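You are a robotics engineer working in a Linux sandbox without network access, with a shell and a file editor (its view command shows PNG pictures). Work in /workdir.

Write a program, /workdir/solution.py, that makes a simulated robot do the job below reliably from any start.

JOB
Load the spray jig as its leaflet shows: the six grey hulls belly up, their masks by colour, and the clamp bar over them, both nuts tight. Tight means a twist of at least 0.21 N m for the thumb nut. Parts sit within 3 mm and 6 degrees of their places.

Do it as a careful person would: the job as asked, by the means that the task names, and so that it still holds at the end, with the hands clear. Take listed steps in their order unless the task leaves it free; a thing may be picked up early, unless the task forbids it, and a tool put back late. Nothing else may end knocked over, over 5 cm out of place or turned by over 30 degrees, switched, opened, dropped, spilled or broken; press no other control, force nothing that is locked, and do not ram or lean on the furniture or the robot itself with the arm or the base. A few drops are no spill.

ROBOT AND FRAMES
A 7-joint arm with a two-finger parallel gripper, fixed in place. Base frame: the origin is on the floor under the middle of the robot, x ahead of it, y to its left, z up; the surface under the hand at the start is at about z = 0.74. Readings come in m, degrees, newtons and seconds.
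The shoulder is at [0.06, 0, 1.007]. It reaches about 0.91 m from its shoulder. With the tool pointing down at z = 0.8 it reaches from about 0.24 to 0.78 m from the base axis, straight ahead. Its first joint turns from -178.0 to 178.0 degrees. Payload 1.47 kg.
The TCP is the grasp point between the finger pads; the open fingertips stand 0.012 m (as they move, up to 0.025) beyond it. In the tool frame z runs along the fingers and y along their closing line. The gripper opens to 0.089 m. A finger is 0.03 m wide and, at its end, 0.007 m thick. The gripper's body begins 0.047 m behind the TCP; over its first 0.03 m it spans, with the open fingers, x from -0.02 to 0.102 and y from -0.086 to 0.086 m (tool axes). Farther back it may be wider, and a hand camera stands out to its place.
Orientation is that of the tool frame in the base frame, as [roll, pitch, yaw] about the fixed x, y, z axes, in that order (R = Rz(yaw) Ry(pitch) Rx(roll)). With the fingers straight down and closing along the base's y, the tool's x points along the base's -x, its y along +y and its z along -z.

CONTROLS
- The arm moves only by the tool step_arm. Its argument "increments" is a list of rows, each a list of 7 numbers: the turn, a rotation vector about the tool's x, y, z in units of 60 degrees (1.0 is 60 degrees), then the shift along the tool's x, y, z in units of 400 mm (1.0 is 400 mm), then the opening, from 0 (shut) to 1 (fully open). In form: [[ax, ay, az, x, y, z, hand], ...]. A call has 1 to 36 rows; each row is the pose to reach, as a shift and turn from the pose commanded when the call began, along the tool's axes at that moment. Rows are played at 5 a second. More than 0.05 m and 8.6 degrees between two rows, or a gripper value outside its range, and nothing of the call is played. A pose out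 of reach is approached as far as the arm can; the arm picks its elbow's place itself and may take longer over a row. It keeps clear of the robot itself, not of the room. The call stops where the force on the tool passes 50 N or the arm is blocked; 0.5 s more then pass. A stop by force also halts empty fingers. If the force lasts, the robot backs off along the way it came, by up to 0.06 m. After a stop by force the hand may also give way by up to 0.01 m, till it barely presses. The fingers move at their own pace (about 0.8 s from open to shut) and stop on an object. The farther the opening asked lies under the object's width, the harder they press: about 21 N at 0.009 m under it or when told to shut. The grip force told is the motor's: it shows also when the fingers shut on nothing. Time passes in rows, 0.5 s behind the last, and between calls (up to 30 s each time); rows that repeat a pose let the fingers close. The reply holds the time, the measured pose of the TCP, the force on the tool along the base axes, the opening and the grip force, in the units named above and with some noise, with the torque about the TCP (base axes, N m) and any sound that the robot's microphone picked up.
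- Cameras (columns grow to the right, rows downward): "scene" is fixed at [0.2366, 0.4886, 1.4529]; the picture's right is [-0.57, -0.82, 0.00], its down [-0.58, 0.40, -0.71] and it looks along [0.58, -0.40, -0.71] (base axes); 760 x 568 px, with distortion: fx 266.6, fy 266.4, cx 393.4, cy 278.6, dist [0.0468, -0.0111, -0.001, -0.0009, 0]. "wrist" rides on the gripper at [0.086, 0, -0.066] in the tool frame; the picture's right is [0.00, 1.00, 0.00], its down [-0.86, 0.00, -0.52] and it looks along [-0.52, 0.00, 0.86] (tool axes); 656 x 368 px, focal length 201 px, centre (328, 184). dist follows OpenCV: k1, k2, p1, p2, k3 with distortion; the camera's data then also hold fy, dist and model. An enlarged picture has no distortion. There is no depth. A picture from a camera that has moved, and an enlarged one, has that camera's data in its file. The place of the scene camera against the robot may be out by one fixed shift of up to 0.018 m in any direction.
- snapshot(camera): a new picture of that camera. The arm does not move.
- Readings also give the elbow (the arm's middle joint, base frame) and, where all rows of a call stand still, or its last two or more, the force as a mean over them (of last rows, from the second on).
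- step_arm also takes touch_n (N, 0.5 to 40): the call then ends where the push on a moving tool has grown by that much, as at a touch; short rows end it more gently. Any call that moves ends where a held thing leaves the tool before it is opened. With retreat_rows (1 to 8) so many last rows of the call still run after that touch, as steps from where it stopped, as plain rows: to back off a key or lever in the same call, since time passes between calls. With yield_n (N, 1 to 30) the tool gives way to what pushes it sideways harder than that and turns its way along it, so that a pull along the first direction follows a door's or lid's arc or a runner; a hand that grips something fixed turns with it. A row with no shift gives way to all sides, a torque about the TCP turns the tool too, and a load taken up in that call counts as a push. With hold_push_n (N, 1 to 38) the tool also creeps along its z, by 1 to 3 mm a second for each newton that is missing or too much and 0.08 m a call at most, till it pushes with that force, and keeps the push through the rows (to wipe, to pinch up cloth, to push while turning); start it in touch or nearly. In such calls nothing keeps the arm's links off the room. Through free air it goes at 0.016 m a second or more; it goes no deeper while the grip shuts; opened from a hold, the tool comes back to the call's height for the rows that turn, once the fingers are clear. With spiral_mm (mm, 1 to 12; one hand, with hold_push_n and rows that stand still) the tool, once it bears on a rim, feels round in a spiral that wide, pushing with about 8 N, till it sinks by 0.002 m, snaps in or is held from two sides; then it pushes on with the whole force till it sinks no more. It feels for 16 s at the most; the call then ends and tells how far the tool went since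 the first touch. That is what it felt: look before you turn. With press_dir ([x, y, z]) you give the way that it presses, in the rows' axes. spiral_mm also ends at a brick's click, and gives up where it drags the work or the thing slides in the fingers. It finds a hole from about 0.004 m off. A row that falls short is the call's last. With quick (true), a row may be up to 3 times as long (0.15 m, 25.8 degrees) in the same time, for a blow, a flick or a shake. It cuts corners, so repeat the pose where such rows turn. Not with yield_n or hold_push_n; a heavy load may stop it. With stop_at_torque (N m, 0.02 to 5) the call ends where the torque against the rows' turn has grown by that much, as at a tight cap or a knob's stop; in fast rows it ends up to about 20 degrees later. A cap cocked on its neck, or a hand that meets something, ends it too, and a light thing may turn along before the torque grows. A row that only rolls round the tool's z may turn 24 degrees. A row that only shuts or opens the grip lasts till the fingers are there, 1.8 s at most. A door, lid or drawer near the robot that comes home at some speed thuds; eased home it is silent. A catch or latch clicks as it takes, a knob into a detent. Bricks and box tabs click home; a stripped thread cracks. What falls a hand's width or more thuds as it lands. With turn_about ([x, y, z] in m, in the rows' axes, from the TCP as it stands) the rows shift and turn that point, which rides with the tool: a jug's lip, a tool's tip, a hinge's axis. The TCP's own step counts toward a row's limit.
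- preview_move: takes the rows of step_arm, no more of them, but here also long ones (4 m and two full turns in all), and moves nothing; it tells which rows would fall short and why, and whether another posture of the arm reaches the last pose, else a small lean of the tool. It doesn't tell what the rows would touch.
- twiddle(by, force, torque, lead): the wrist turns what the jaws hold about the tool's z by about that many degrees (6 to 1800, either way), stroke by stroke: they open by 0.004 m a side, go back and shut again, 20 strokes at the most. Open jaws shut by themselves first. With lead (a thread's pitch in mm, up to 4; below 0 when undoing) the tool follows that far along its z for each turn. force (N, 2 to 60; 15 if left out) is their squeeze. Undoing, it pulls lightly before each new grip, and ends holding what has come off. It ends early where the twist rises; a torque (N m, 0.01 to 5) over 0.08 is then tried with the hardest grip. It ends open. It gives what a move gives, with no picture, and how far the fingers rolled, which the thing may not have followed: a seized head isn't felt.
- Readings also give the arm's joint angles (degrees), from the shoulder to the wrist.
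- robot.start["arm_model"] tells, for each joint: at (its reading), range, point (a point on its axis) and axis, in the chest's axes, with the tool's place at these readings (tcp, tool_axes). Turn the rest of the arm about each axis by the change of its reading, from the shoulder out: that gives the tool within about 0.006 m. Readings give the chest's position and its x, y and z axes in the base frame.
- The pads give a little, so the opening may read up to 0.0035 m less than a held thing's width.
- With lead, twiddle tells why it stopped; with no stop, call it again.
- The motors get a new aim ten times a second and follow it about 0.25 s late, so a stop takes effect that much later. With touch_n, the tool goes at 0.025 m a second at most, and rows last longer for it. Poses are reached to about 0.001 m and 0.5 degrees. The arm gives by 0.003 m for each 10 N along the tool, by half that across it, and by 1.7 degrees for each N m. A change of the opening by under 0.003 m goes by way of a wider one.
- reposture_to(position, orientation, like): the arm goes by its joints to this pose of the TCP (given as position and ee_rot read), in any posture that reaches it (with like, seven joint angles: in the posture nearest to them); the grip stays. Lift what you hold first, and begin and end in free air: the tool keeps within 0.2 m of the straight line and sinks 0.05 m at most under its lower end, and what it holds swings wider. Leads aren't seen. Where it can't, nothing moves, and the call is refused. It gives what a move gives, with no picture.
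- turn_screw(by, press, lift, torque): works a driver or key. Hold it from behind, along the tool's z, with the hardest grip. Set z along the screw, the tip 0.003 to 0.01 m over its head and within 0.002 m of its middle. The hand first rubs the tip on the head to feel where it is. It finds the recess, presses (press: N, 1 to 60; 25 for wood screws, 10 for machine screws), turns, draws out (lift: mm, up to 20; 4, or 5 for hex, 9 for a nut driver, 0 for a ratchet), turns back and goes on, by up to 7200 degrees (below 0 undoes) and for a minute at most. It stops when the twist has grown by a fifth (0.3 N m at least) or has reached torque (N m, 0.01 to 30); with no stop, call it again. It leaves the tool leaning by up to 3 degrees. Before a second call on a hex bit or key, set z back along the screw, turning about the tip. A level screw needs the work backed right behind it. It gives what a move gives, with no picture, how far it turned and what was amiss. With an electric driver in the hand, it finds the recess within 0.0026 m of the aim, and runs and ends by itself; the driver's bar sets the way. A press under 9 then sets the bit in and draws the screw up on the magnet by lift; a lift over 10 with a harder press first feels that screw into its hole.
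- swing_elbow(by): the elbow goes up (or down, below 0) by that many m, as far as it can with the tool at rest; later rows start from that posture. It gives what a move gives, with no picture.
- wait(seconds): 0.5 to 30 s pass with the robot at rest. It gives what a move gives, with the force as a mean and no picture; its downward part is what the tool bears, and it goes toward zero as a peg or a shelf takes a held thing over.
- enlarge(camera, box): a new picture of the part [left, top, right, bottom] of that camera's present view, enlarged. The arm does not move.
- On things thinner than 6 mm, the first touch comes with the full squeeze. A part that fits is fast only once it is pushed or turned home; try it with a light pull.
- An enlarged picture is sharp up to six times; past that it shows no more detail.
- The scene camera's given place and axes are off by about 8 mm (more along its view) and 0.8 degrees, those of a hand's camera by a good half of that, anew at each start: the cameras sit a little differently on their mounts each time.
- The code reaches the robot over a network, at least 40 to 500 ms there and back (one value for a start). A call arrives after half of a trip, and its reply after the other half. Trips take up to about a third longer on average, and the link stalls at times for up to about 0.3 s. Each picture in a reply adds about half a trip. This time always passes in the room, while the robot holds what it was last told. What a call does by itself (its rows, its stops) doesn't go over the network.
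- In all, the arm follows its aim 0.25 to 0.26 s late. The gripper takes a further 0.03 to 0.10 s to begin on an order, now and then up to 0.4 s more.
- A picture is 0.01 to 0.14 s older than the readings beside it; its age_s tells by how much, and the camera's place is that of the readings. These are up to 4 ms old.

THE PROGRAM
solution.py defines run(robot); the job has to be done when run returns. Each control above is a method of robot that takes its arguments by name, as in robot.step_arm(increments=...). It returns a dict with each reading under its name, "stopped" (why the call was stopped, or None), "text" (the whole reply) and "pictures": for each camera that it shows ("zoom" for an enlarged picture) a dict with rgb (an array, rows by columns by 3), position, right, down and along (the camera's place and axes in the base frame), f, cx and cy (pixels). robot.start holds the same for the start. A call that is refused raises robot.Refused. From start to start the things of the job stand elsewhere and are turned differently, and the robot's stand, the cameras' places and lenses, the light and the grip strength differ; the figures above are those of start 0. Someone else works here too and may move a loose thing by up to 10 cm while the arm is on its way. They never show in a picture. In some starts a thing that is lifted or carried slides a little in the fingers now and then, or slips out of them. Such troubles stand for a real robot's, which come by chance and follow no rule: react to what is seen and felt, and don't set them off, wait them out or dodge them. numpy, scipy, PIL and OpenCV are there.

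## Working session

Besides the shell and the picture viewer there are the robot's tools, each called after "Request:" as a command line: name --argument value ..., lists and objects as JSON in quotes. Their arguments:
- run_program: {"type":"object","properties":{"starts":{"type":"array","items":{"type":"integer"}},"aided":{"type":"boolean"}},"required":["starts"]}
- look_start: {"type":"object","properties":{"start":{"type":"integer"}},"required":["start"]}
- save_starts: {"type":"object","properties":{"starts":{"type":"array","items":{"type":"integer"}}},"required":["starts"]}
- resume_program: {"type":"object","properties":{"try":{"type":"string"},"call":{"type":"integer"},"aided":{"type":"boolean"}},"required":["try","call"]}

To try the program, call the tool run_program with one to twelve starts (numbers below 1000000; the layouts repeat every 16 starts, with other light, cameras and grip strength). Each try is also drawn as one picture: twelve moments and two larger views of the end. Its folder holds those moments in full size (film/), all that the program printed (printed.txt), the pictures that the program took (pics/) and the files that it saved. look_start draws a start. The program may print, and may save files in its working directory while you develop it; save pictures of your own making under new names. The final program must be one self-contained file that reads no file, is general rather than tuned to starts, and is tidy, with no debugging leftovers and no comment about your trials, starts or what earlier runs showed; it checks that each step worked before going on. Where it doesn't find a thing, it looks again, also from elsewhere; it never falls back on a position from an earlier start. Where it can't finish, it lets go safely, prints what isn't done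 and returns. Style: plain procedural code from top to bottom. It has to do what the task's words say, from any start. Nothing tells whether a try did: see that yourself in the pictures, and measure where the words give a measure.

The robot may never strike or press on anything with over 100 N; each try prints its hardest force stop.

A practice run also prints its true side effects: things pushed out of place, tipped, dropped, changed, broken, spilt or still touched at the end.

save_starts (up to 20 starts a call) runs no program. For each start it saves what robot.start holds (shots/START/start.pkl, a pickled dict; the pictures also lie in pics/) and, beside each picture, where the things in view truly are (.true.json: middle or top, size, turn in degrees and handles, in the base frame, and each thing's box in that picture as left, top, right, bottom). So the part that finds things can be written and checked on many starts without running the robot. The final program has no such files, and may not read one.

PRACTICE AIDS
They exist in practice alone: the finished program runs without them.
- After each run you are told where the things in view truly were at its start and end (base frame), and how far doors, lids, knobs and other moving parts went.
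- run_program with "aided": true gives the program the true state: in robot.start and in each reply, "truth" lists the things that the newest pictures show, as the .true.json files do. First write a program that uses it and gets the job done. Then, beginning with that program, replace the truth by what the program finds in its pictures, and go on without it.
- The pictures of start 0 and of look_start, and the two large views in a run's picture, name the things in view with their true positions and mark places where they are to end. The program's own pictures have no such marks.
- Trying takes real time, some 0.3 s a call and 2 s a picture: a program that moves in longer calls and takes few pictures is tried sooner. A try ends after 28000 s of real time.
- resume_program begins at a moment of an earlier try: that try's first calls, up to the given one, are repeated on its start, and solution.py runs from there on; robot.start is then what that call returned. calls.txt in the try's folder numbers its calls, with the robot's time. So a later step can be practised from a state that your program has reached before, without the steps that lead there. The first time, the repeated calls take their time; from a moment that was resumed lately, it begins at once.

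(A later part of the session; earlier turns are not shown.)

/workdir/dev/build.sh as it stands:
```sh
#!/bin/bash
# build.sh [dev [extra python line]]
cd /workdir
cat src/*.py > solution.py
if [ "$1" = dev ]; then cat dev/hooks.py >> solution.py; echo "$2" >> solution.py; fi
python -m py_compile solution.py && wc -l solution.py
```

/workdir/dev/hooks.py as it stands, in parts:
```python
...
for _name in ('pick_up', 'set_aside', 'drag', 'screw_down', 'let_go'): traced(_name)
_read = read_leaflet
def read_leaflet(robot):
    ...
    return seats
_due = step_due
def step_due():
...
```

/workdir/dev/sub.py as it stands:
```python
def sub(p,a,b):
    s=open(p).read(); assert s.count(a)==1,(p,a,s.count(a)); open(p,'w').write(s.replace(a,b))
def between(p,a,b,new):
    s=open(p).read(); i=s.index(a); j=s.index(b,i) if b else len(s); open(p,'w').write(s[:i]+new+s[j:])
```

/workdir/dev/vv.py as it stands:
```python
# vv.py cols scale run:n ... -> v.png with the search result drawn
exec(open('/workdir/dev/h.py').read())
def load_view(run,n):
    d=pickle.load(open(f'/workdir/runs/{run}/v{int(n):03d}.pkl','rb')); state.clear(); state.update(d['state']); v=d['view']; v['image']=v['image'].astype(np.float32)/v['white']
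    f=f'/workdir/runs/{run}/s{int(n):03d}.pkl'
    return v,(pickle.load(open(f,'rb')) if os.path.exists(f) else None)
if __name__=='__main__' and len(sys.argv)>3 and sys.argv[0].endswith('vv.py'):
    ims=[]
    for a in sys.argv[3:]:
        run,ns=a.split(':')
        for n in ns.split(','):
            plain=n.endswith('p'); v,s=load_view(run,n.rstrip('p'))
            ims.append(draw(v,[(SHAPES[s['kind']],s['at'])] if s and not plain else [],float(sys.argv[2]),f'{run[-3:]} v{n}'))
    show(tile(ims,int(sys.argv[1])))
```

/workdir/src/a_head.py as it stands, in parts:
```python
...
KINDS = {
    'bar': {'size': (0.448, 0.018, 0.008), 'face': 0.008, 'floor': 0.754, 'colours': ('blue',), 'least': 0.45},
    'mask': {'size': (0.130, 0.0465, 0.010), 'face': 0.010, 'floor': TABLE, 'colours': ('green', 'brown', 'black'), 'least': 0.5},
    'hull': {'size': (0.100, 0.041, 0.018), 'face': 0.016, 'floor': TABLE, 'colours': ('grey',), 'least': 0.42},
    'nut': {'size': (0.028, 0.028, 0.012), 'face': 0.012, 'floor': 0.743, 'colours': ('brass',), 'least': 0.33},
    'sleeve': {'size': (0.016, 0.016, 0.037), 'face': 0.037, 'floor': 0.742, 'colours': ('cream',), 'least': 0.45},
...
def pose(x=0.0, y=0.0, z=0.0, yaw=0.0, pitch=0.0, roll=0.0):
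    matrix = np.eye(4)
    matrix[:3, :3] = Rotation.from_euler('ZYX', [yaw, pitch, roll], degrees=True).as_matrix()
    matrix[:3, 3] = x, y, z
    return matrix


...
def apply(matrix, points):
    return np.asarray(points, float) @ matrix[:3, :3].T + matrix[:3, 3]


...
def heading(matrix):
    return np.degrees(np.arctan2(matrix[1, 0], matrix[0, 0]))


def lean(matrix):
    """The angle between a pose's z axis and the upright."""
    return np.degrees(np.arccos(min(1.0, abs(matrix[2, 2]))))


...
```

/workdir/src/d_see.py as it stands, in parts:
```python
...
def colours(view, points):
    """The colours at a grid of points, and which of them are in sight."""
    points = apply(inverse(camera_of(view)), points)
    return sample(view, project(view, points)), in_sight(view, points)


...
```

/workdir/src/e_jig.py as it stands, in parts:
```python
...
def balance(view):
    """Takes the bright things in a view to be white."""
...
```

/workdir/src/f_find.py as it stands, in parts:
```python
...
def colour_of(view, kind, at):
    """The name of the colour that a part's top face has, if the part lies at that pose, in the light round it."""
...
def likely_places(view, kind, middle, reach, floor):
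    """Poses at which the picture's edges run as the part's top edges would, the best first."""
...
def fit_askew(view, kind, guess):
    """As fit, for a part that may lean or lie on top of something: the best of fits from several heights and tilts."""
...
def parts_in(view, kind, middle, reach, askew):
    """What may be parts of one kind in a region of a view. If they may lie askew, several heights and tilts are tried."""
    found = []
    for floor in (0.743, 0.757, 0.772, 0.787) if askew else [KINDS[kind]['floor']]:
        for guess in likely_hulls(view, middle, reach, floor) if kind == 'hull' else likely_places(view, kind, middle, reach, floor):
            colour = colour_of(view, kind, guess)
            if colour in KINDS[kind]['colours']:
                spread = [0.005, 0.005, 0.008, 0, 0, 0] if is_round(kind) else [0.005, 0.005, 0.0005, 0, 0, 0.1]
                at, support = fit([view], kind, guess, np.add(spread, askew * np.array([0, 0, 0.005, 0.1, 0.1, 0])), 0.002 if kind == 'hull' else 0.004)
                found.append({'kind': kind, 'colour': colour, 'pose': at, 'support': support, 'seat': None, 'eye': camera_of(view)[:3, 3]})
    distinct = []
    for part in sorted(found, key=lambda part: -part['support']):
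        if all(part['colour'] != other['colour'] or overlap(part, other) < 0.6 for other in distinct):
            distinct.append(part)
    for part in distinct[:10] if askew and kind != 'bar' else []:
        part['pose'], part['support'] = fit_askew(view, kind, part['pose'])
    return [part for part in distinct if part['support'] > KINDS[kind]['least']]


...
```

```bash
cd /workdir; sed -n 740,812p runs/012_start107/log.txt | grep -v "seated$" | cut -c1-190; python dev/t7.py 012_start110 85 washer; cp v.png v1.png;  python dev/vv.py 2 1 012_start107:104p,105p,106p,108p
```

```text
  search v094 sleeve s0.54 [-265.6    3.6  748.3] y-75.9 l88.5 moved [-0.  0. -0. -0.  0. -0.]
> pick_up t743
  c375 t746 step 2 [-273.1    4.2  804.3] hy105.1 l50.3 F[ 0.1 -0.2  0. ] Tz0.01 w29.1/0 q[  13    2   21  154 -130   33  136] m0.27,32,136  
  c376 t748 step 7 [-273.5    4.9  773.3] hy105.1 l50.3 F[-0.5  0.2 -0.4] Tz0.01 w29.1/0 q[  14   10   21  153 -134   38  140] m0.28,36,143 touch 
  c377 t749 step 1 [-273.4    5.1  773.3] hy105.1 l50.3 F[ 0.   0.6 -0.5] Tz0.03 w16.1/20 q[  14   10   21  153 -134   38  140] m0.28,36,143  
  c378 t751 step 4 [-273.1    4.2  793.1] hy105.1 l50.3 F[ 0.3 -0.1 -0.5] Tz-0.04 w16.1/20 q[  13    5   21  154 -131   35  138] m0.28,33,139  
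> put_in_place t751
> lower t751
  c379 t755 step 20 [-219.7   20.   855.7] hy120.4 l40.0 F[-0.3  0.4  0.8] Tz-0.02 w16.1/20 q[ 36  30 -16  98   1  92 -11] m0.51,92,-6  
  photo v095 c380 zoom 4.5
  search v095 sleeve s0.53 [-208.1   -2.   821.3] y-74.7 l3.4 moved [-0.8 -1.1  0.1 -2.1 -2.6 -0.1]
  c381 t757 step 2 [-219.8   17.8  847.9] hy120.2 l38.2 F[-0.1  0.6 -0.2] Tz-0.01 w16.1/20 q[ 37  28 -16 102  -1  88  -9] m0.50,88,-3  
  c382 t758 step 1 [-219.7   16.9  847.8] hy120.2 l38.1 F[0.6 0.6 0. ] Tz0.02 w16.1/20 q[ 37  28 -16 102  -1  88  -9] m0.50,88,-3  
  c383 t760 step 13 [-220.    18.3  806.5] hy120.4 l38.0 F[0.9 0.  0.3] Tz0.01 w16.1/20 q[ 38  32 -17 103   1  83  -9] m0.50,83,-3 touch stopped in row 10: the force on the tool changed by a
< lower goal [-206.8   -2.9  752. ] y-74.8 l0.0 GAP 19.6
  c384 t780 step 2 [-221.3   17.8  785.3] hy121.4 l40.1 F[-1.6 -6.3  7.2] Tz0.12 w16.1/20 q[ 37  36 -15 102   0  83  -9] m0.50,83,-2 hold_ spira press  
      chest position: [-0.0001, 0.0, 1.0072]; chest axes: [[1.0, 0.0, 0.0001], [0.0, 1.0, 0.0002], [-0.0001, -0.0002, 1.0]]
  c385 t781 step 1 [-221.2   17.7  785.2] hy121.4 l40.1 F[ 0.2 -0.7 -0.6] Tz-0.02 w23.3/0 q[ 37  36 -15 102   0  83  -9] m0.50,83,-2  
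  c386 t783 step 6 [-225.2   16.7  827.7] hy121.4 l39.6 F[-0.2 -0.3 -0.1] Tz0.02 w23.3/0 q[ 37  31 -15 101  -1  88  -9] m0.51,87,-3  
  photo v096 c387 zoom 5.5
  search v096 sleeve s0.59 [-206.3   -3.5  751.8] y-73.8 l0.3 moved [ 0.8  0.9  0.5 -0.6  1.6 -0. ]
  search v096 sleeve s0.59 [-206.3   -3.6  751.8] y-73.8 l0.3 moved [ 0.  0. -0. -0.  0. -0.]
< put_in_place seated 14
> follow_jig t783
  c388 t788 step 17 [  -2.8 -101.4  976.2] hy89.8 l0.4 F[0.4 0.5 0.1] Tz0.00 w89.1/0 q[ 13 -45 -24 149 -17  73   0] m0.29,70,-17  
  c389 t789 step 1 [  -2.8 -101.3  976.2] hy89.8 l0.4 F[ 0.1 -0.3 -0.2] Tz-0.01 w89.1/0 q[ 13 -45 -24 149 -17  73   0] m0.29,70,-17  
  photo v097 c390 zoom 6.0
  photo v098 c391 zoom 5.9
< follow_jig jig [ 5.2 -2.3] 0.18
> load t789
> choose t789
< choose seating_plan bar blue [  32.3 -105.9  753.7] y0.3 l0.0 tool [  32.3 -105.9  775.9] y0.3 l0.0 hy0 open 31
> look_at_bar t789
  c392 t790 step 2 [  32.2 -107.3  968.8] hy89.8 l0.4 F[ 0.  -0.9  0. ] Tz0.00 w89.1/0 q[ 11 -45 -29 149 -21  72  -4] m0.29,68,-24  
  c393 t791 step 1 [  32.  -107.4  968.8] hy89.8 l0.4 F[-0.6 -1.4 -0.4] Tz0.00 w89.1/0 q[ 11 -45 -29 149 -21  72  -4] m0.29,68,-24  
  photo v099 c394 zoom 6.0
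  photo v100 c395 zoom 6.0
< look_at_bar [  32.5 -106.1  753.3] y0.2 l0.0
> pick_up t791
  c396 t796 step 18 [  31.4 -107.2  804.9] hy0.2 l0.2 F[1.2 0.4 0.2] Tz0.00 w30.9/0 q[ -3 -19 -24 166 -14  33  76] m0.21,31,65  
  c397 t798 step 6 [  32.2 -106.3  775.4] hy0.2 l0.2 F[ 0.8 -0.1 -0.7] Tz0.02 w30.9/0 q[ -2 -11 -26 166 -11  24  73] m0.21,23,65 touch 
  c398 t799 step 1 [  32.1 -106.5  775.4] hy0.2 l0.2 F[ 0.3 -0.3 -0.5] Tz0.04 w18.3/20 q[ -2 -11 -26 166 -11  24  73] m0.21,23,65  
  c399 t801 step 4 [  32.1 -106.5  795.8] hy0.2 l0.2 F[-0.2 -1.  -1.1] Tz0.01 w18.3/20 q[ -3 -17 -24 166 -13  30  75] m0.21,29,65  
> put_in_place t801
> lower t801
  c400 t803 step 9 [  5.4  -2.8 843.6] hy0.2 l0.2 F[ 0.2 -0.3 -1.7] Tz0.02 w18.3/19 q[  4  -7 -18 147  -3  40  78] m0.31,39,75  
  photo v101 c401 zoom 1.0
  search v101 bar s0.73 [  5.7  -2.7 821.8] y0.2 l0.3 moved [-0.  -0.2  0.3  0.  -0.2 -0. ]
  c402 t805 step 2 [  5.4  -2.2 835. ] hy0.2 l0.2 F[-0.1  0.  -2.6] Tz-0.02 w18.3/19 q[  4  -6 -18 147  -2  38  78] m0.31,38,75  
  c403 t807 step 6 [  5.   -1.6 814.1] hy0.3 l0.6 F[-1.5  0.6  1. ] Tz0.04 w18.3/20 q[  4  -2 -18 148   0  34  76] m0.30,34,74 touch stopped in row 6: the force on the tool changed by as muc
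< lower goal [  5.2  -2.3 789. ] y0.2 l0.0 GAP 3.3
  c404 t816 step 2 [  3.7  -1.9 809.5] hy0.8 l2.5 F[-0.6  0.5 -0.3] Tz-0.25 w18.3/21 q[  4  -1 -17 148  -5  33  81] m0.30,33,80 hold_ spira press stopped in row 2: it sank and bears again, o
      chest position: [0.0, 0.0001, 1.0072]; chest axes: [[1.0, 0.0, 0.0], [0.0, 1.0, 0.0], [0.0, 0.0, 1.0]]; stopped in row 2: it sank and bears again, or is held from two sides; the comman
  c405 t817 step 1 [  3.8  -1.4 809.5] hy0.8 l2.5 F[-0.3  0.4 -0.3] Tz-0.02 w25.2/0 q[  4  -1 -17 148  -5  33  81] m0.30,33,80  
  c406 t819 step 6 [  3.8  -1.4 854.7] hy0.8 l2.5 F[ 0.  -0.2 -0.2] Tz0.01 w25.2/0 q[  4  -8 -16 146  -7  42  82] m0.31,41,79  
  photo v102 c407 zoom 1.1
  search v102 bar s0.82 [  5.1  -2.2 791.6] y0.5 l1.9 moved [ 0.2 -0.   3.9 -0.   1.  -0.3]
< put_in_place seated 14
> choose t819
< choose seating_plan bar blue [  5.1  -2.2 791.6] y0.5 l1.9 tool [  4.8  -2.  814.3] y0.5 l1.9 hy1 open 31
> look_at_bar t819
  c408 t823 step 17 [  4.7  -2.4 969.6] hy90.2 l0.3 F[-0.2 -0.2 -0.3] Tz0.01 w89.1/0 q[ 20 -22 -31 135 -12  64  -3] m0.36,62,-13  
  c409 t824 step 1 [  4.7  -2.4 969.5] hy90.2 l0.3 F[ 0.2 -0.1  0. ] Tz0.00 w89.1/0 q[ 20 -22 -31 135 -12  64  -3] m0.36,62,-13  
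  photo v103 c410 zoom 6.0
  photo v104 c411 zoom 6.0
TROUBLE look_at_bar the bar is not where it was
> let_go t824
  c412 t825 step 1 [  4.7  -2.4 969.5] hy90.2 l0.3 F[-0.5 -0.2  0.2] Tz-0.01 w89.1/0 q[ 20 -22 -31 135 -12  64  -3] m0.36,62,-13  
  c413 t826 step 2 [  4.7  -2.4 969.5] hy90.2 l0.3 F[ 0.3 -0.1 -0.4] Tz-0.01 w89.1/0 q[ 20 -22 -31 135 -12  64  -3] m0.36,62,-13  
> follow_jig t826
  c414 t828 step 7 [  -0.1 -100.   979.8] hy90.1 l0.1 F[0.7 0.5 0.2] Tz-0.02 w89.1/0 q[ 14 -44 -25 148 -18  74   0] m0.30,70,-17  
  c415 t829 step 1 [  0.  -99.9 979.8] hy90.1 l0.1 F[-0.2  0.1  0. ] Tz0.01 w89.1/0 q[ 14 -44 -25 148 -18  74   0] m0.30,70,-17  
  photo v105 c416 zoom 6.0
view 0 askew time 0.9
view 1 askew time 1.4
view 2 askew time 0.6
time 11.405824899673462
```

View /workdir/v.png

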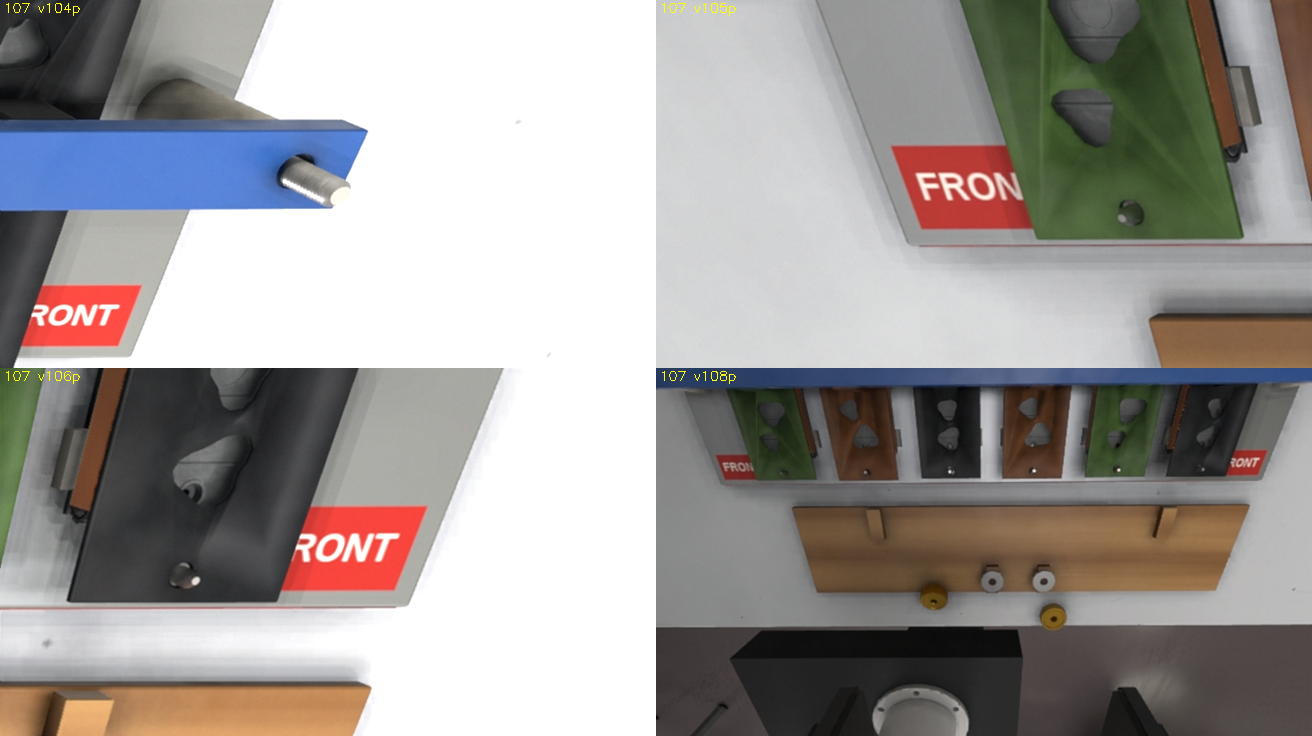

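```bash
cd /workdir; for r in 012_start110 012_start100; do grep -n "photo\|^> survey\|^< survey" runs/$r/log.txt | grep -A1 "> survey" | grep photo | head -5; echo; done
```

```text
32:  photo v009 c25 zoom 1.8
284:  photo v039 c167 zoom 1.8
452:  photo v059 c257 zoom 1.8
637:  photo v084 c358 zoom 1.8
702:  photo v092 c386 zoom 1.8

34:  photo v010 c27 zoom 1.8
753:  photo v083 c499 zoom 1.8
991:  photo v094 c687 zoom 1.8
```

```bash
cd /workdir; python dev/t7.py 012_start110 84 washer; cp v.png v1.png; python dev/t7.py 012_start100 83 nut; python - <<'EOF'
import cv2,numpy as np
a=cv2.imread('/workdir/v1.png');b=cv2.imread('/workdir/v.png')
cv2.imwrite('/workdir/v.png',np.vstack([cv2.resize(a[100:368,656:],None,fx=2,fy=2),cv2.resize(b[100:368,656:],None,fx=2,fy=2)]))
EOF
```

```text
view 0 askew time 1.9
   askew 1 washer grey 0.91 [  16.6 -162.6  744.7] y0.0 l4.4
   askew 1 washer grey 0.90 [  16.  -158.9  752.6] y0.0 l1.5
view 1 askew time 0.7
view 2 askew time 2.5
nut brass 0.43 [ 109.2 -150.4  745.7] y0.0 l0.0
nut brass 0.38 [-157.1 -169.7  745.3] y0.0 l0.0
washer grey 0.36 [  16.1 -159.2  752.7] y0.0 l4.4
time 14.95667052268982
view 0 askew time 0.7
   askew 1 nut brass 0.70 [  73.1 -188.6  746.2] y-0.0 l18.3
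   askew 1 nut brass 0.59 [  66.3 -176.2  766.7] y-3.1 l26.9
view 1 askew time 0.8
view 2 askew time 0.7
nut brass 0.37 [  73.1 -188.6  746.2] y-0.0 l18.3
time 12.193525075912476
```

View /workdir/v.png

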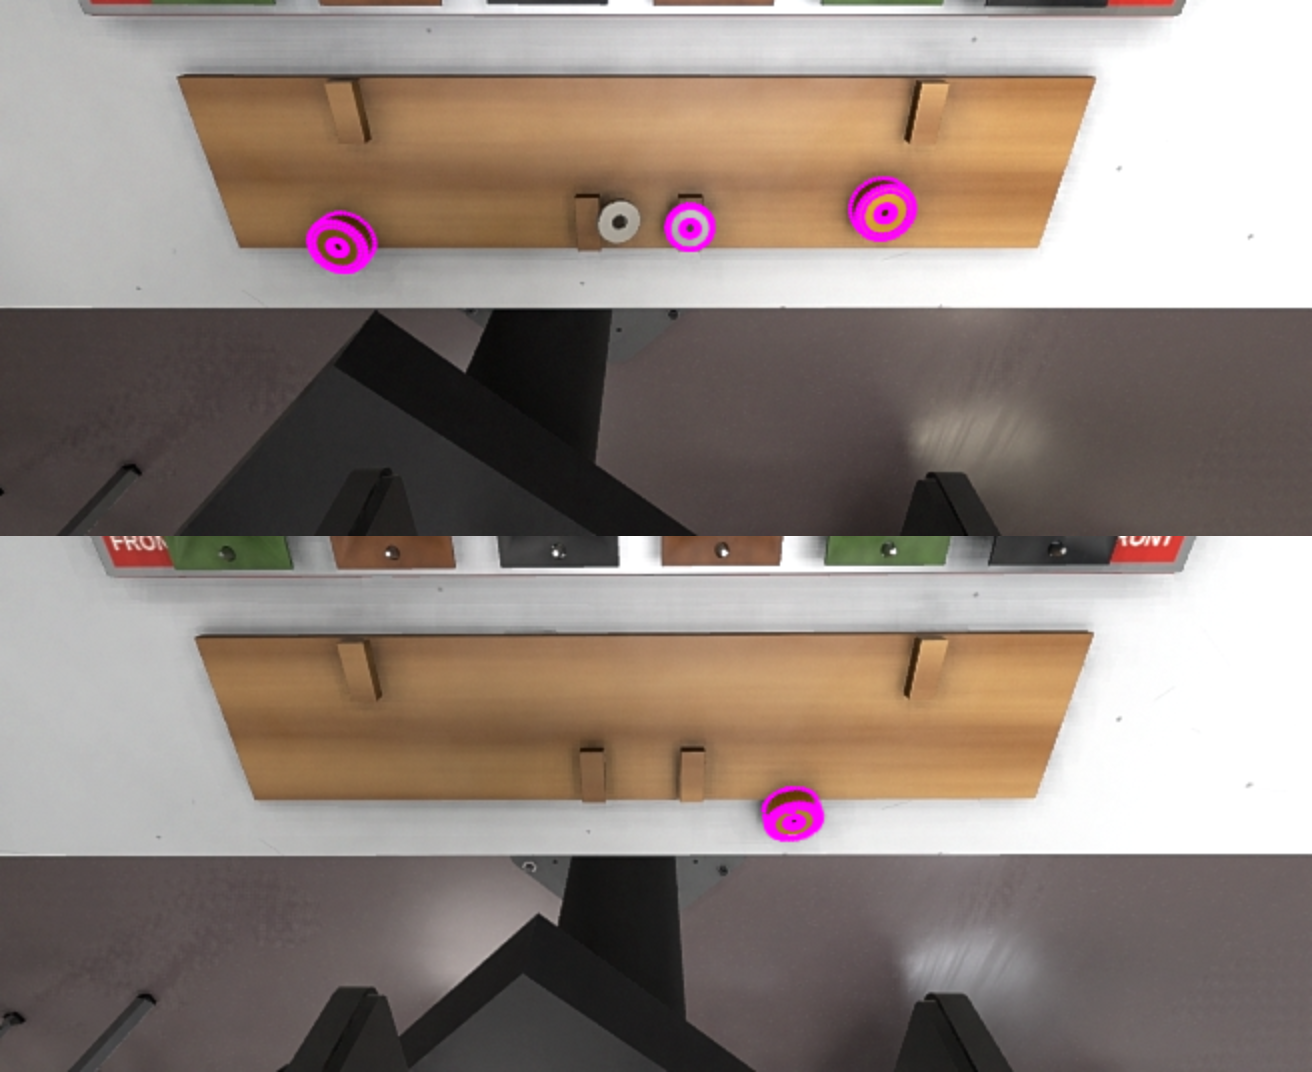

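```bash
cd /workdir; cat > dev/t8.py <<'EOF'
exec(open('/workdir/dev/vv.py').read().split("if __name__")[0])
def fmt(P): return '%s y%.1f l%.1f' % (np.round(P[:3, 3] * 1000,1), heading(P), lean(P))
v,_=load_view('012_start110',85); balance(v)
for floor in (0.743,0.757):
  for g in likely_places(v,'washer',(0,-.15),(.27,.09),floor):
    angles = np.linspace(0, 2 * np.pi, 40); loop = np.c_[np.cos(angles), np.sin(angles), np.zeros(40)]*KINDS['washer']['size']
    f,_=colours(v,apply(g@pose(z=.004),[.36*loop]))
    at,s=fit_askew(v,'washer',g)
    print(fmt(g),colour_of(v,'washer',g),np.median(f[0],axis=0),'->',fmt(at),'%.2f'%s)
EOF
python dev/t8.py
```

```text
[  17. -163.  743.] y0.0 l0.0 grey [0.98 0.96 0.95] -> [  16.7 -163.1  743.5] y0.0 l4.1 0.91
[ -19. -160.  743.] y0.0 l0.0 cream [0.88 0.85 0.8 ] -> [ -19.9 -160.4  742.6] y-0.0 l19.1 0.89
[ 113. -154.  743.] y0.0 l0.0 brass [1.11 0.84 0.26] -> [ 121.2 -162.4  724.3] y0.2 l7.0 0.80
[-162. -174.  743.] y0.0 l0.0 brass [0.56 0.41 0.1 ] -> [-150.3 -166.   764.6] y-2.5 l26.6 0.61
[  15. -156.  743.] y0.0 l0.0 wood [0.64 0.51 0.41] -> [  16.1 -165.2  722.7] y0.2 l18.7 0.57
[  16. -157.  757.] y0.0 l0.0 grey [0.98 0.97 0.95] -> [  17.  -165.3  738.8] y0.0 l6.5 0.90
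[ 108. -149.  757.] y0.0 l0.0 brass [1.11 0.84 0.27] -> [ 115.4 -156.   738.6] y-0.6 l7.1 0.79
[ -18. -154.  757.] y0.0 l0.0 cream [0.89 0.85 0.8 ] -> [ -20.1 -162.5  737.8] y0.0 l17.8 0.89
[-154. -167.  757.] y0.0 l0.0 brass [0.56 0.41 0.1 ] -> [-146.3 -158.6  775.8] y-0.0 l16.6 0.61
[  14. -150.  757.] y0.0 l0.0 wood [0.59 0.49 0.39] -> [  15.8 -159.5  736.8] y0.3 l19.2 0.56
```

```bash
cd /workdir; cat > /tmp/e.py <<'EOF'
exec(open('/workdir/dev/sub.py').read())
sub('src/f_find.py',"""            colour = colour_of(view, kind, guess)
            if colour in KINDS[kind]['colours']:
""","""            colour = colour_of(view, kind, guess)
            if askew and {colour, *KINDS[kind]['colours']} == {'grey', 'cream'}:
                colour = KINDS[kind]['colours'][0]
            if colour in KINDS[kind]['colours']:
""")
sub('src/f_find.py',"""If they may lie askew, several heights and tilts are tried.\"\"\"""","""If they may lie askew, several heights and tilts are tried,
    and a pale part may be tinged by what it lies on.\"\"\"""")
between('dev/hooks.py','_read = read_leaflet','_due = step_due','')
EOF
python /tmp/e.py; python dev/t7.py 012_start110 84 washer; python dev/t7.py 012_start107 79 sleeve; dev/build.sh dev
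```

```text
view 0 askew time 2.0
   askew 1 washer grey 0.91 [  16.6 -162.6  744.7] y0.0 l4.4
   askew 1 washer grey 0.89 [ -20.1 -161.7  739.6] y0.0 l19.3
   askew 1 washer grey 0.90 [  16.  -158.9  752.6] y0.0 l1.5
   askew 1 washer grey 0.87 [ -19.6 -157.5  749. ] y0.2 l20.8
view 1 askew time 0.9
view 2 askew time 2.5
nut brass 0.43 [ 109.2 -150.4  745.7] y0.0 l0.0
nut brass 0.38 [-157.1 -169.7  745.3] y0.0 l0.0
washer grey 0.36 [  16.1 -159.2  752.7] y0.0 l4.4
washer grey 0.34 [ -19.7 -159.3  745.6] y0.0 l19.3
time 14.514581441879272
   askew 0 sleeve cream 0.69 [217.3  -2.6 756.2] y-0.1 l3.6
   askew 0 sleeve cream 0.65 [221.9  -1.6 753.9] y-0.0 l5.7
   askew 0 fallen sleeve cream 0.67 [219.7 -69.8 747.5] y91.4 l15.6
   askew 0 fallen sleeve cream 0.63 [214.2 -68.6 751.3] y90.2 l23.5
   askew 0 fallen sleeve cream 0.62 [226.1 -66.8 756.7] y90.8 l26.4
   askew 0 fallen sleeve cream 0.68 [459.7 221.6 780.3] y2.9 l21.3
   askew 0 fallen sleeve cream 0.67 [229.1 -30.1 797.4] y179.1 l16.2
   askew 0 fallen sleeve cream 0.54 [213.  -31.  751.5] y93.2 l20.6
   askew 0 fallen sleeve cream 0.62 [233.1 -12.8 811.1] y1.3 l17.8
   askew 0 fallen sleeve cream 0.60 [229.4 -26.8 791.9] y90.4 l20.4
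   askew 0 fallen sleeve cream 0.63 [222.6  33.5 778.7] y-0.0 l17.4
   askew 0 fallen sleeve cream 0.63 [211.  -30.7 752.5] y91.9 l11.0
   askew 0 fallen sleeve cream 0.48 [216.7  -2.1 770.4] y1.1 l11.5
   askew 0 fallen sleeve cream 0.44 [ 249.3 -139.4  744. ] y95.1 l14.8
   askew 0 fallen sleeve cream 0.43 [229.3  52.6 787.3] y-0.0 l3.5
   askew 0 fallen sleeve cream 0.43 [214.7 -40.8 746.2] y178.8 l7.3
view 0 askew time 8.3
   askew 1 sleeve cream 0.58 [  48.8 -140.4  788.8] y0.9 l16.2
   askew 1 sleeve cream 0.52 [  11.  -154.3  753.9] y-2.6 l23.4
   askew 1 sleeve cream 0.57 [   5.2 -145.1  773.5] y0.2 l19.9
   askew 1 sleeve cream 0.53 [  48.4 -147.8  774.1] y1.6 l24.5
   askew 1 fallen sleeve cream 0.66 [218.8 -74.3 732.2] y89.7 l7.3
   askew 1 fallen sleeve cream 0.60 [195.7 -67.8 766.4] y89.1 l5.4
   askew 1 fallen sleeve cream 0.60 [196.4 -67.2 767.6] y88.5 l16.2
   askew 1 fallen sleeve cream 0.60 [   1.9 -200.6  738. ] y91.4 l36.4
   askew 1 fallen sleeve cream 0.62 [  25.1 -199.8  737.3] y90.2 l26.7
   askew 1 fallen sleeve cream 0.63 [-163.6 -200.1  738.1] y90.9 l26.4
   askew 1 fallen sleeve cream 0.59 [  14.5 -200.9  737.3] y90.1 l35.9
   askew 1 fallen sleeve cream 0.54 [ 246.8 -138.3  737.9] y86.4 l12.0
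   askew 1 fallen sleeve cream 0.47 [ -10.  -189.2  756. ] y89.9 l15.1
   askew 1 fallen sleeve cream 0.46 [ -22.5 -188.6  756.9] y90.5 l14.2
   askew 1 fallen sleeve cream 0.45 [ 194.3 -188.2  755.5] y89.4 l14.2
   askew 1 fallen sleeve cream 0.44 [ 212.1 -187.9  755.9] y90.6 l14.6
   askew 1 fallen sleeve cream 0.43 [-141.8 -181.7  770. ] y88.6 l9.2
   askew 1 fallen sleeve cream 0.43 [  52.2 -193.2  741.2] y82.6 l5.8
view 1 askew time 5.4
   askew 2 fallen sleeve cream 0.82 [-223.1   48.7  807.5] y-0.8 l19.3
   askew 2 fallen sleeve cream 0.81 [-216.1   -9.   788.4] y-0.9 l25.5
   askew 2 fallen sleeve cream 0.81 [-222.9  -29.5  807.5] y1.1 l19.2
   askew 2 fallen sleeve cream 0.81 [-216.1    7.   788.2] y-0.4 l25.7
   askew 2 fallen sleeve cream 0.78 [-218.   -11.   793.9] y-1.3 l19.4
   askew 2 fallen sleeve cream 0.78 [-218.2    2.5  794. ] y-0.6 l25.9
   askew 2 fallen sleeve cream 0.61 [-203.8   85.7  751.6] y89.4 l9.7
   askew 2 fallen sleeve cream 0.61 [-213.1   82.8  769.5] y89.7 l19.8
   askew 2 fallen sleeve cream 0.51 [-208.6  -39.1  746.2] y0.3 l26.5
   askew 2 fallen sleeve cream 0.50 [-207.7   58.7  744. ] y-1.9 l19.3
   askew 2 fallen sleeve cream 0.52 [-231.9  -20.2  794.7] y88.8 l1.6
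   askew 2 fallen sleeve cream 0.52 [-211.6  203.4  742.8] y124.2 l8.2
   askew 2 fallen sleeve cream 0.51 [-270.9   21.6  743.8] y104.6 l0.6
   askew 2 fallen sleeve cream 0.51 [-216.8  196.3  757.4] y124.0 l8.6
   askew 2 fallen sleeve cream 0.51 [-224.1  187.7  772.2] y123.9 l8.9
   askew 2 fallen sleeve cream 0.51 [-229.5  180.4  787.2] y123.7 l9.2
   askew 2 fallen sleeve cream 0.50 [-453.7  190.2  769.5] y39.3 l0.6
   askew 2 fallen sleeve cream 0.49 [-215.3  -22.5  780.1] y87.2 l0.8
   askew 2 fallen sleeve cream 0.49 [-245.    21.3  755.3] y11.6 l10.0
   askew 2 fallen sleeve cream 0.48 [-468.3  208.4  743.8] y36.1 l0.5
   askew 2 fallen sleeve cream 0.47 [-253.    34.2  774.5] y13.7 l9.0
   askew 2 fallen sleeve cream 0.45 [-218.9   47.   757.2] y91.9 l5.0
   askew 2 fallen sleeve cream 0.45 [-229.5   42.3  787. ] y92.1 l5.6
   askew 2 fallen sleeve cream 0.44 [-253.2   25.9  783.9] y11.4 l8.9
   askew 2 fallen sleeve cream 0.43 [-265.7   15.3  791.9] y12.4 l6.4
   askew 2 fallen sleeve cream 0.42 [-277.7   21.1  768.3] y103.9 l3.1
   askew 2 fallen sleeve cream 0.42 [-323.  -222.1  744. ] y2.2 l1.9
   askew 2 fallen sleeve cream 0.42 [-325.6 -201.4  773.1] y2.8 l2.3
view 2 askew time 8.8
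bar blue 0.27 [  32.6 -105.9  753.7] y0.3 l0.0
nut brass 0.31 [  73.8 -205.   739.5] y0.0 l0.0
nut brass 0.13 [ -51.8 -182.8  739.9] y-0.0 l0.0
sleeve cream 0.40 [-243.2   49.   809. ] y0.4 l70.7
washer grey 0.29 [  57.9 -160.3  752.4] y0.0 l0.0
washer grey 0.26 [   7.8 -160.4  752.9] y-0.0 l0.0
time 31.695263624191284
1409 solution.py
```

```bash
cd /workdir; cat > /tmp/e.py <<'EOF'
exec(open('/workdir/dev/sub.py').read())
sub('src/f_find.py',"""            if askew and {colour, *KINDS[kind]['colours']} == {'grey', 'cream'}:
                colour = KINDS[kind]['colours'][0]
""","""            colour = 'grey' if askew and colour == 'cream' and 'grey' in KINDS[kind]['colours'] else colour
""")
sub('src/f_find.py',"and a pale part may be tinged","and a grey part may be tinged")
EOF
python /tmp/e.py; dev/build.sh dev
```

```text
1408 solution.py
```

Request:
run_program --starts '[107,110,112,121]'

```text
start 107: the program ran to its end; ended at 1157 s after 568 calls; force stops 0; side effects: none; picture: runs/014_start107/film.png
truly, at the start (base frame, m): spray jig middle [0.423, -0.09, 0.775], turned -90.0 degrees; primed hull middle [0.252, 0.272, 0.749], turned 58.0 degrees; primed hull middle [0.332, 0.259, 0.749], turned -90.0 degrees; primed hull middle [0.402, 0.289, 0.749], turned -87.0 degrees; primed hull middle [0.468, 0.257, 0.749], turned -92.0 degrees; primed hull middle [0.56, 0.229, 0.749], turned -93.0 degrees; primed hull middle [0.64, 0.217, 0.749], turned -94.0 degrees; spray mask middle [0.417, -0.413, 0.754], turned -90.0 degrees; spray mask middle [0.271, -0.461, 0.754], turned -82.0 degrees; spray mask middle [0.345, -0.43, 0.754], turned -88.0 degrees; spray mask middle [0.528, -0.358, 0.754], turned 176.0 degrees; spray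 mask middle [0.625, -0.47, 0.754], turned -98.0 degrees; spray mask middle [0.546, -0.469, 0.754], turned 84.0 degrees; clamp bar middle [0.319, -0.117, 0.758], turned -90.0 degrees; spacer sleeve middle [0.428, 0.178, 0.758], turned 149.0 degrees; thick washer middle [0.265, -0.092, 0.755], turned 90.0 degrees
truly, at the end (base frame, m): spray jig middle [0.422, -0.089, 0.775], turned -90.0 degrees; primed hull middle [0.423, -0.249, 0.761], turned 0.0 degrees; primed hull middle [0.423, -0.186, 0.761], turned 0.0 degrees; primed hull middle [0.422, -0.122, 0.761], turned 0.0 degrees; primed hull middle [0.422, -0.057, 0.761], turned 0.0 degrees; primed hull middle [0.421, 0.007, 0.761], turned 0.0 degrees; primed hull middle [0.422, 0.07, 0.761], turned 0.0 degrees; spray mask middle [0.421, 0.071, 0.775], turned 0.0 degrees; spray mask middle [0.422, 0.007, 0.775], turned 0.0 degrees; spray mask middle [0.422, -0.058, 0.775], turned 0.0 degrees; spray mask middle [0.422, -0.122, 0.775], turned -180.0 degrees; spray mask middle [0.423, -0.186, 0.775], turned -180.0 degrees; spray mask middle [0.423, -0.25, 0.775], turned 0.0 degrees; clamp bar middle [0.422, -0.09, 0.793], turned -90.0 degrees; spacer sleeve middle [0.421, 0.123, 0.77], turned 149.0 degrees; spacer sleeve middle [0.423, -0.302, 0.77], turned 114.0 degrees
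Setback: no nut can be reached.
Setback: no nut can be reached.
Setback: no nut can be reached.
Setback: no nut can be reached.
Setback: no nut can be reached.
Setback: no nut can be reached.
Setback: no nut can be reached.
Not done: 1 x nut not in place.

start 110: the program ran to its end; ended at 1226 s after 564 calls; force stops 0; side effects: none; picture: runs/014_start110/film.png
truly, at the start (base frame, m): spray jig middle [0.469, 0.271, 0.775], turned -45.0 degrees; primed hull middle [0.131, 0.409, 0.749], turned -49.0 degrees; primed hull middle [0.19, 0.445, 0.749], turned -44.0 degrees; primed hull middle [0.24, 0.496, 0.749], turned -40.0 degrees; primed hull middle [0.29, 0.54, 0.749], turned -37.0 degrees; primed hull middle [0.338, 0.585, 0.749], turned -45.0 degrees; primed hull middle [0.378, 0.66, 0.749], turned -31.0 degrees; spray mask middle [0.703, 0.023, 0.754], turned -48.0 degrees; spray mask middle [0.608, -0.106, 0.754], turned -39.0 degrees; spray mask middle [0.635, -0.017, 0.754], turned -52.0 degrees; spray mask middle [0.803, 0.124, 0.754], turned -46.0 degrees; spray mask middle [0.853, 0.176, 0.754], turned 136.0 degrees; spray mask middle [0.74, 0.086, 0.754], turned -44.0 degrees; clamp bar middle [0.391, 0.193, 0.758], turned -45.0 degrees; spacer sleeve middle [0.108, 0.341, 0.758], turned -52.0 degrees; thick washer middle [0.335, 0.173, 0.755], turned 135.0 degrees
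truly, at the end (base frame, m): spray jig middle [0.468, 0.271, 0.775], turned -45.0 degrees; primed hull middle [0.583, 0.158, 0.761], turned 45.0 degrees; primed hull middle [0.537, 0.203, 0.761], turned 45.0 degrees; primed hull middle [0.491, 0.248, 0.761], turned 45.0 degrees; primed hull middle [0.446, 0.294, 0.761], turned 45.0 degrees; primed hull middle [0.4, 0.339, 0.761], turned 45.0 degrees; primed hull middle [0.356, 0.384, 0.761], turned 45.0 degrees; spray mask middle [0.355, 0.384, 0.775], turned 45.0 degrees; spray mask middle [0.4, 0.339, 0.775], turned 45.0 degrees; spray mask middle [0.446, 0.294, 0.775], turned 45.0 degrees; spray mask middle [0.491, 0.248, 0.775], turned -135.0 degrees; spray mask middle [0.537, 0.203, 0.775], turned 45.0 degrees; spray mask middle [0.582, 0.158, 0.775], turned 45.0 degrees; clamp bar middle [0.468, 0.27, 0.793], turned -45.0 degrees; spacer sleeve middle [0.319, 0.42, 0.77], turned -85.0 degrees; spacer sleeve middle [0.618, 0.121, 0.77], turned -120.0 degrees
Setback: the fingers did not close on the mask as planned.
Setback: a move was cut short: stopped in row 6: the held thing left the tool; the commanded pose is now the measured one.
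The jig is loaded and both nuts are tight.

start 112: the program ran to its end; ended at 1128 s after 591 calls; force stops 0; side effects: none; picture: runs/014_start112/film.png
truly, at the start (base frame, m): spray jig middle [0.423, 0.01, 0.775], turned -90.0 degrees; primed hull middle [0.257, 0.346, 0.749], turned -100.0 degrees; primed hull middle [0.335, 0.372, 0.749], turned -77.0 degrees; primed hull middle [0.416, 0.393, 0.749], turned -94.0 degrees; primed hull middle [0.495, 0.38, 0.749], turned -92.0 degrees; primed hull middle [0.555, 0.345, 0.749], turned -91.0 degrees; primed hull middle [0.632, 0.369, 0.749], turned 113.0 degrees; spray mask middle [0.42, -0.334, 0.754], turned -92.0 degrees; spray mask middle [0.269, -0.306, 0.754], turned -101.0 degrees; spray mask middle [0.344, -0.325, 0.754], turned -91.0 degrees; spray mask middle [0.55, -0.355, 0.754], turned -89.0 degrees; spray mask middle [0.635, -0.321, 0.754], turned -85.0 degrees; spray mask middle [0.485, -0.33, 0.754], turned -90.0 degrees; clamp bar middle [0.313, 0.01, 0.758], turned -90.0 degrees; spacer sleeve middle [0.355, 0.274, 0.758], turned 92.0 degrees; thick washer middle [0.259, 0.035, 0.755], turned 90.0 degrees
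truly, at the end (base frame, m): spray jig middle [0.423, 0.01, 0.775], turned -90.0 degrees; primed hull middle [0.423, 0.106, 0.761], turned 0.0 degrees; primed hull middle [0.423, -0.149, 0.761], turned 0.0 degrees; primed hull middle [0.422, -0.086, 0.761], turned 0.0 degrees; primed hull middle [0.423, -0.022, 0.761], turned 0.0 degrees; primed hull middle [0.423, 0.042, 0.761], turned 0.0 degrees; primed hull middle [0.423, 0.17, 0.761], turned 0.0 degrees; spray mask middle [0.423, 0.17, 0.775], turned 0.0 degrees; spray mask middle [0.423, 0.107, 0.775], turned 0.0 degrees; spray mask middle [0.423, 0.042, 0.775], turned 0.0 degrees; spray mask middle [0.423, -0.021, 0.775], turned 0.0 degrees; spray mask middle [0.423, -0.086, 0.775], turned 0.0 degrees; spray mask middle [0.423, -0.15, 0.775], turned 0.0 degrees; clamp bar middle [0.422, 0.01, 0.793], turned -90.0 degrees; spacer sleeve middle [0.423, 0.223, 0.77], turned 77.0 degrees; spacer sleeve middle [0.423, -0.202, 0.77], turned -82.0 degrees
Setback: a move was cut short: stopped in row 10: the held thing left the tool; the commanded pose is now the measured one.
The jig is loaded and both nuts are tight.

start 121: the program ran to its end; ended at 857 s after 403 calls; force stops 0; side effects: none; picture: runs/014_start121/film.png
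truly, at the start (base frame, m): spray jig middle [0.363, 0.377, 0.775], turned -45.0 degrees; primed hull middle [-0.022, 0.52, 0.749], turned -37.0 degrees; primed hull middle [0.091, 0.534, 0.749], turned -55.0 degrees; primed hull middle [0.151, 0.583, 0.749], turned -43.0 degrees; primed hull middle [0.173, 0.66, 0.749], turned -43.0 degrees; primed hull middle [0.206, 0.729, 0.749], turned -47.0 degrees; primed hull middle [0.275, 0.757, 0.749], turned -49.0 degrees; spray mask middle [0.608, 0.121, 0.754], turned -46.0 degrees; spray mask middle [0.49, 0.019, 0.754], turned 130.0 degrees; spray mask middle [0.614, 0.017, 0.754], turned 137.0 degrees; spray mask middle [0.696, 0.242, 0.754], turned -41.0 degrees; spray mask middle [0.802, 0.238, 0.754], turned -41.0 degrees; spray mask middle [0.639, 0.191, 0.754], turned -38.0 degrees; clamp bar middle [0.279, 0.296, 0.758], turned -44.0 degrees; spacer sleeve middle [0.071, 0.431, 0.758], turned -19.0 degrees; thick washer middle [0.223, 0.274, 0.755], turned 136.0 degrees
truly, at the end (base frame, m): spray jig middle [0.363, 0.377, 0.775], turned -45.0 degrees; primed hull middle [0.476, 0.263, 0.761], turned 45.0 degrees; primed hull middle [0.431, 0.309, 0.761], turned 45.0 degrees; primed hull middle [0.384, 0.354, 0.761], turned 45.0 degrees; primed hull middle [0.341, 0.4, 0.761], turned 45.0 degrees; primed hull middle [0.295, 0.445, 0.761], turned 45.0 degrees; primed hull middle [0.25, 0.491, 0.761], turned 45.0 degrees; spray mask middle [0.249, 0.49, 0.775], turned 45.0 degrees; spray mask middle [0.295, 0.445, 0.775], turned -135.0 degrees; spray mask middle [0.34, 0.4, 0.775], turned -135.0 degrees; spray mask middle [0.385, 0.355, 0.775], turned 45.0 degrees; spray mask middle [0.43, 0.309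, 0.775], turned -135.0 degrees; spray mask middle [0.476, 0.264, 0.775], turned 45.0 degrees; clamp bar middle [0.279, 0.296, 0.758], turned -44.0 degrees; spacer sleeve middle [0.213, 0.527, 0.77], turned -33.0 degrees; thick washer middle [0.223, 0.274, 0.755], turned 136.0 degrees
Setback: a sleeve is not where it was thought to be.
Setback: a sleeve is not where it was thought to be.
Setback: a sleeve is not where it was thought to be.
Setback: a sleeve is not where it was thought to be.
Setback: no sleeve can be reached.
Setback: the fingers did not close on the sleeve as planned.
Setback: a sleeve is not where it was thought to be.
Not done: 2 x sleeve not in place, 1 x bar not in place, 2 x washer not in place, 2 x nut not in place.
```

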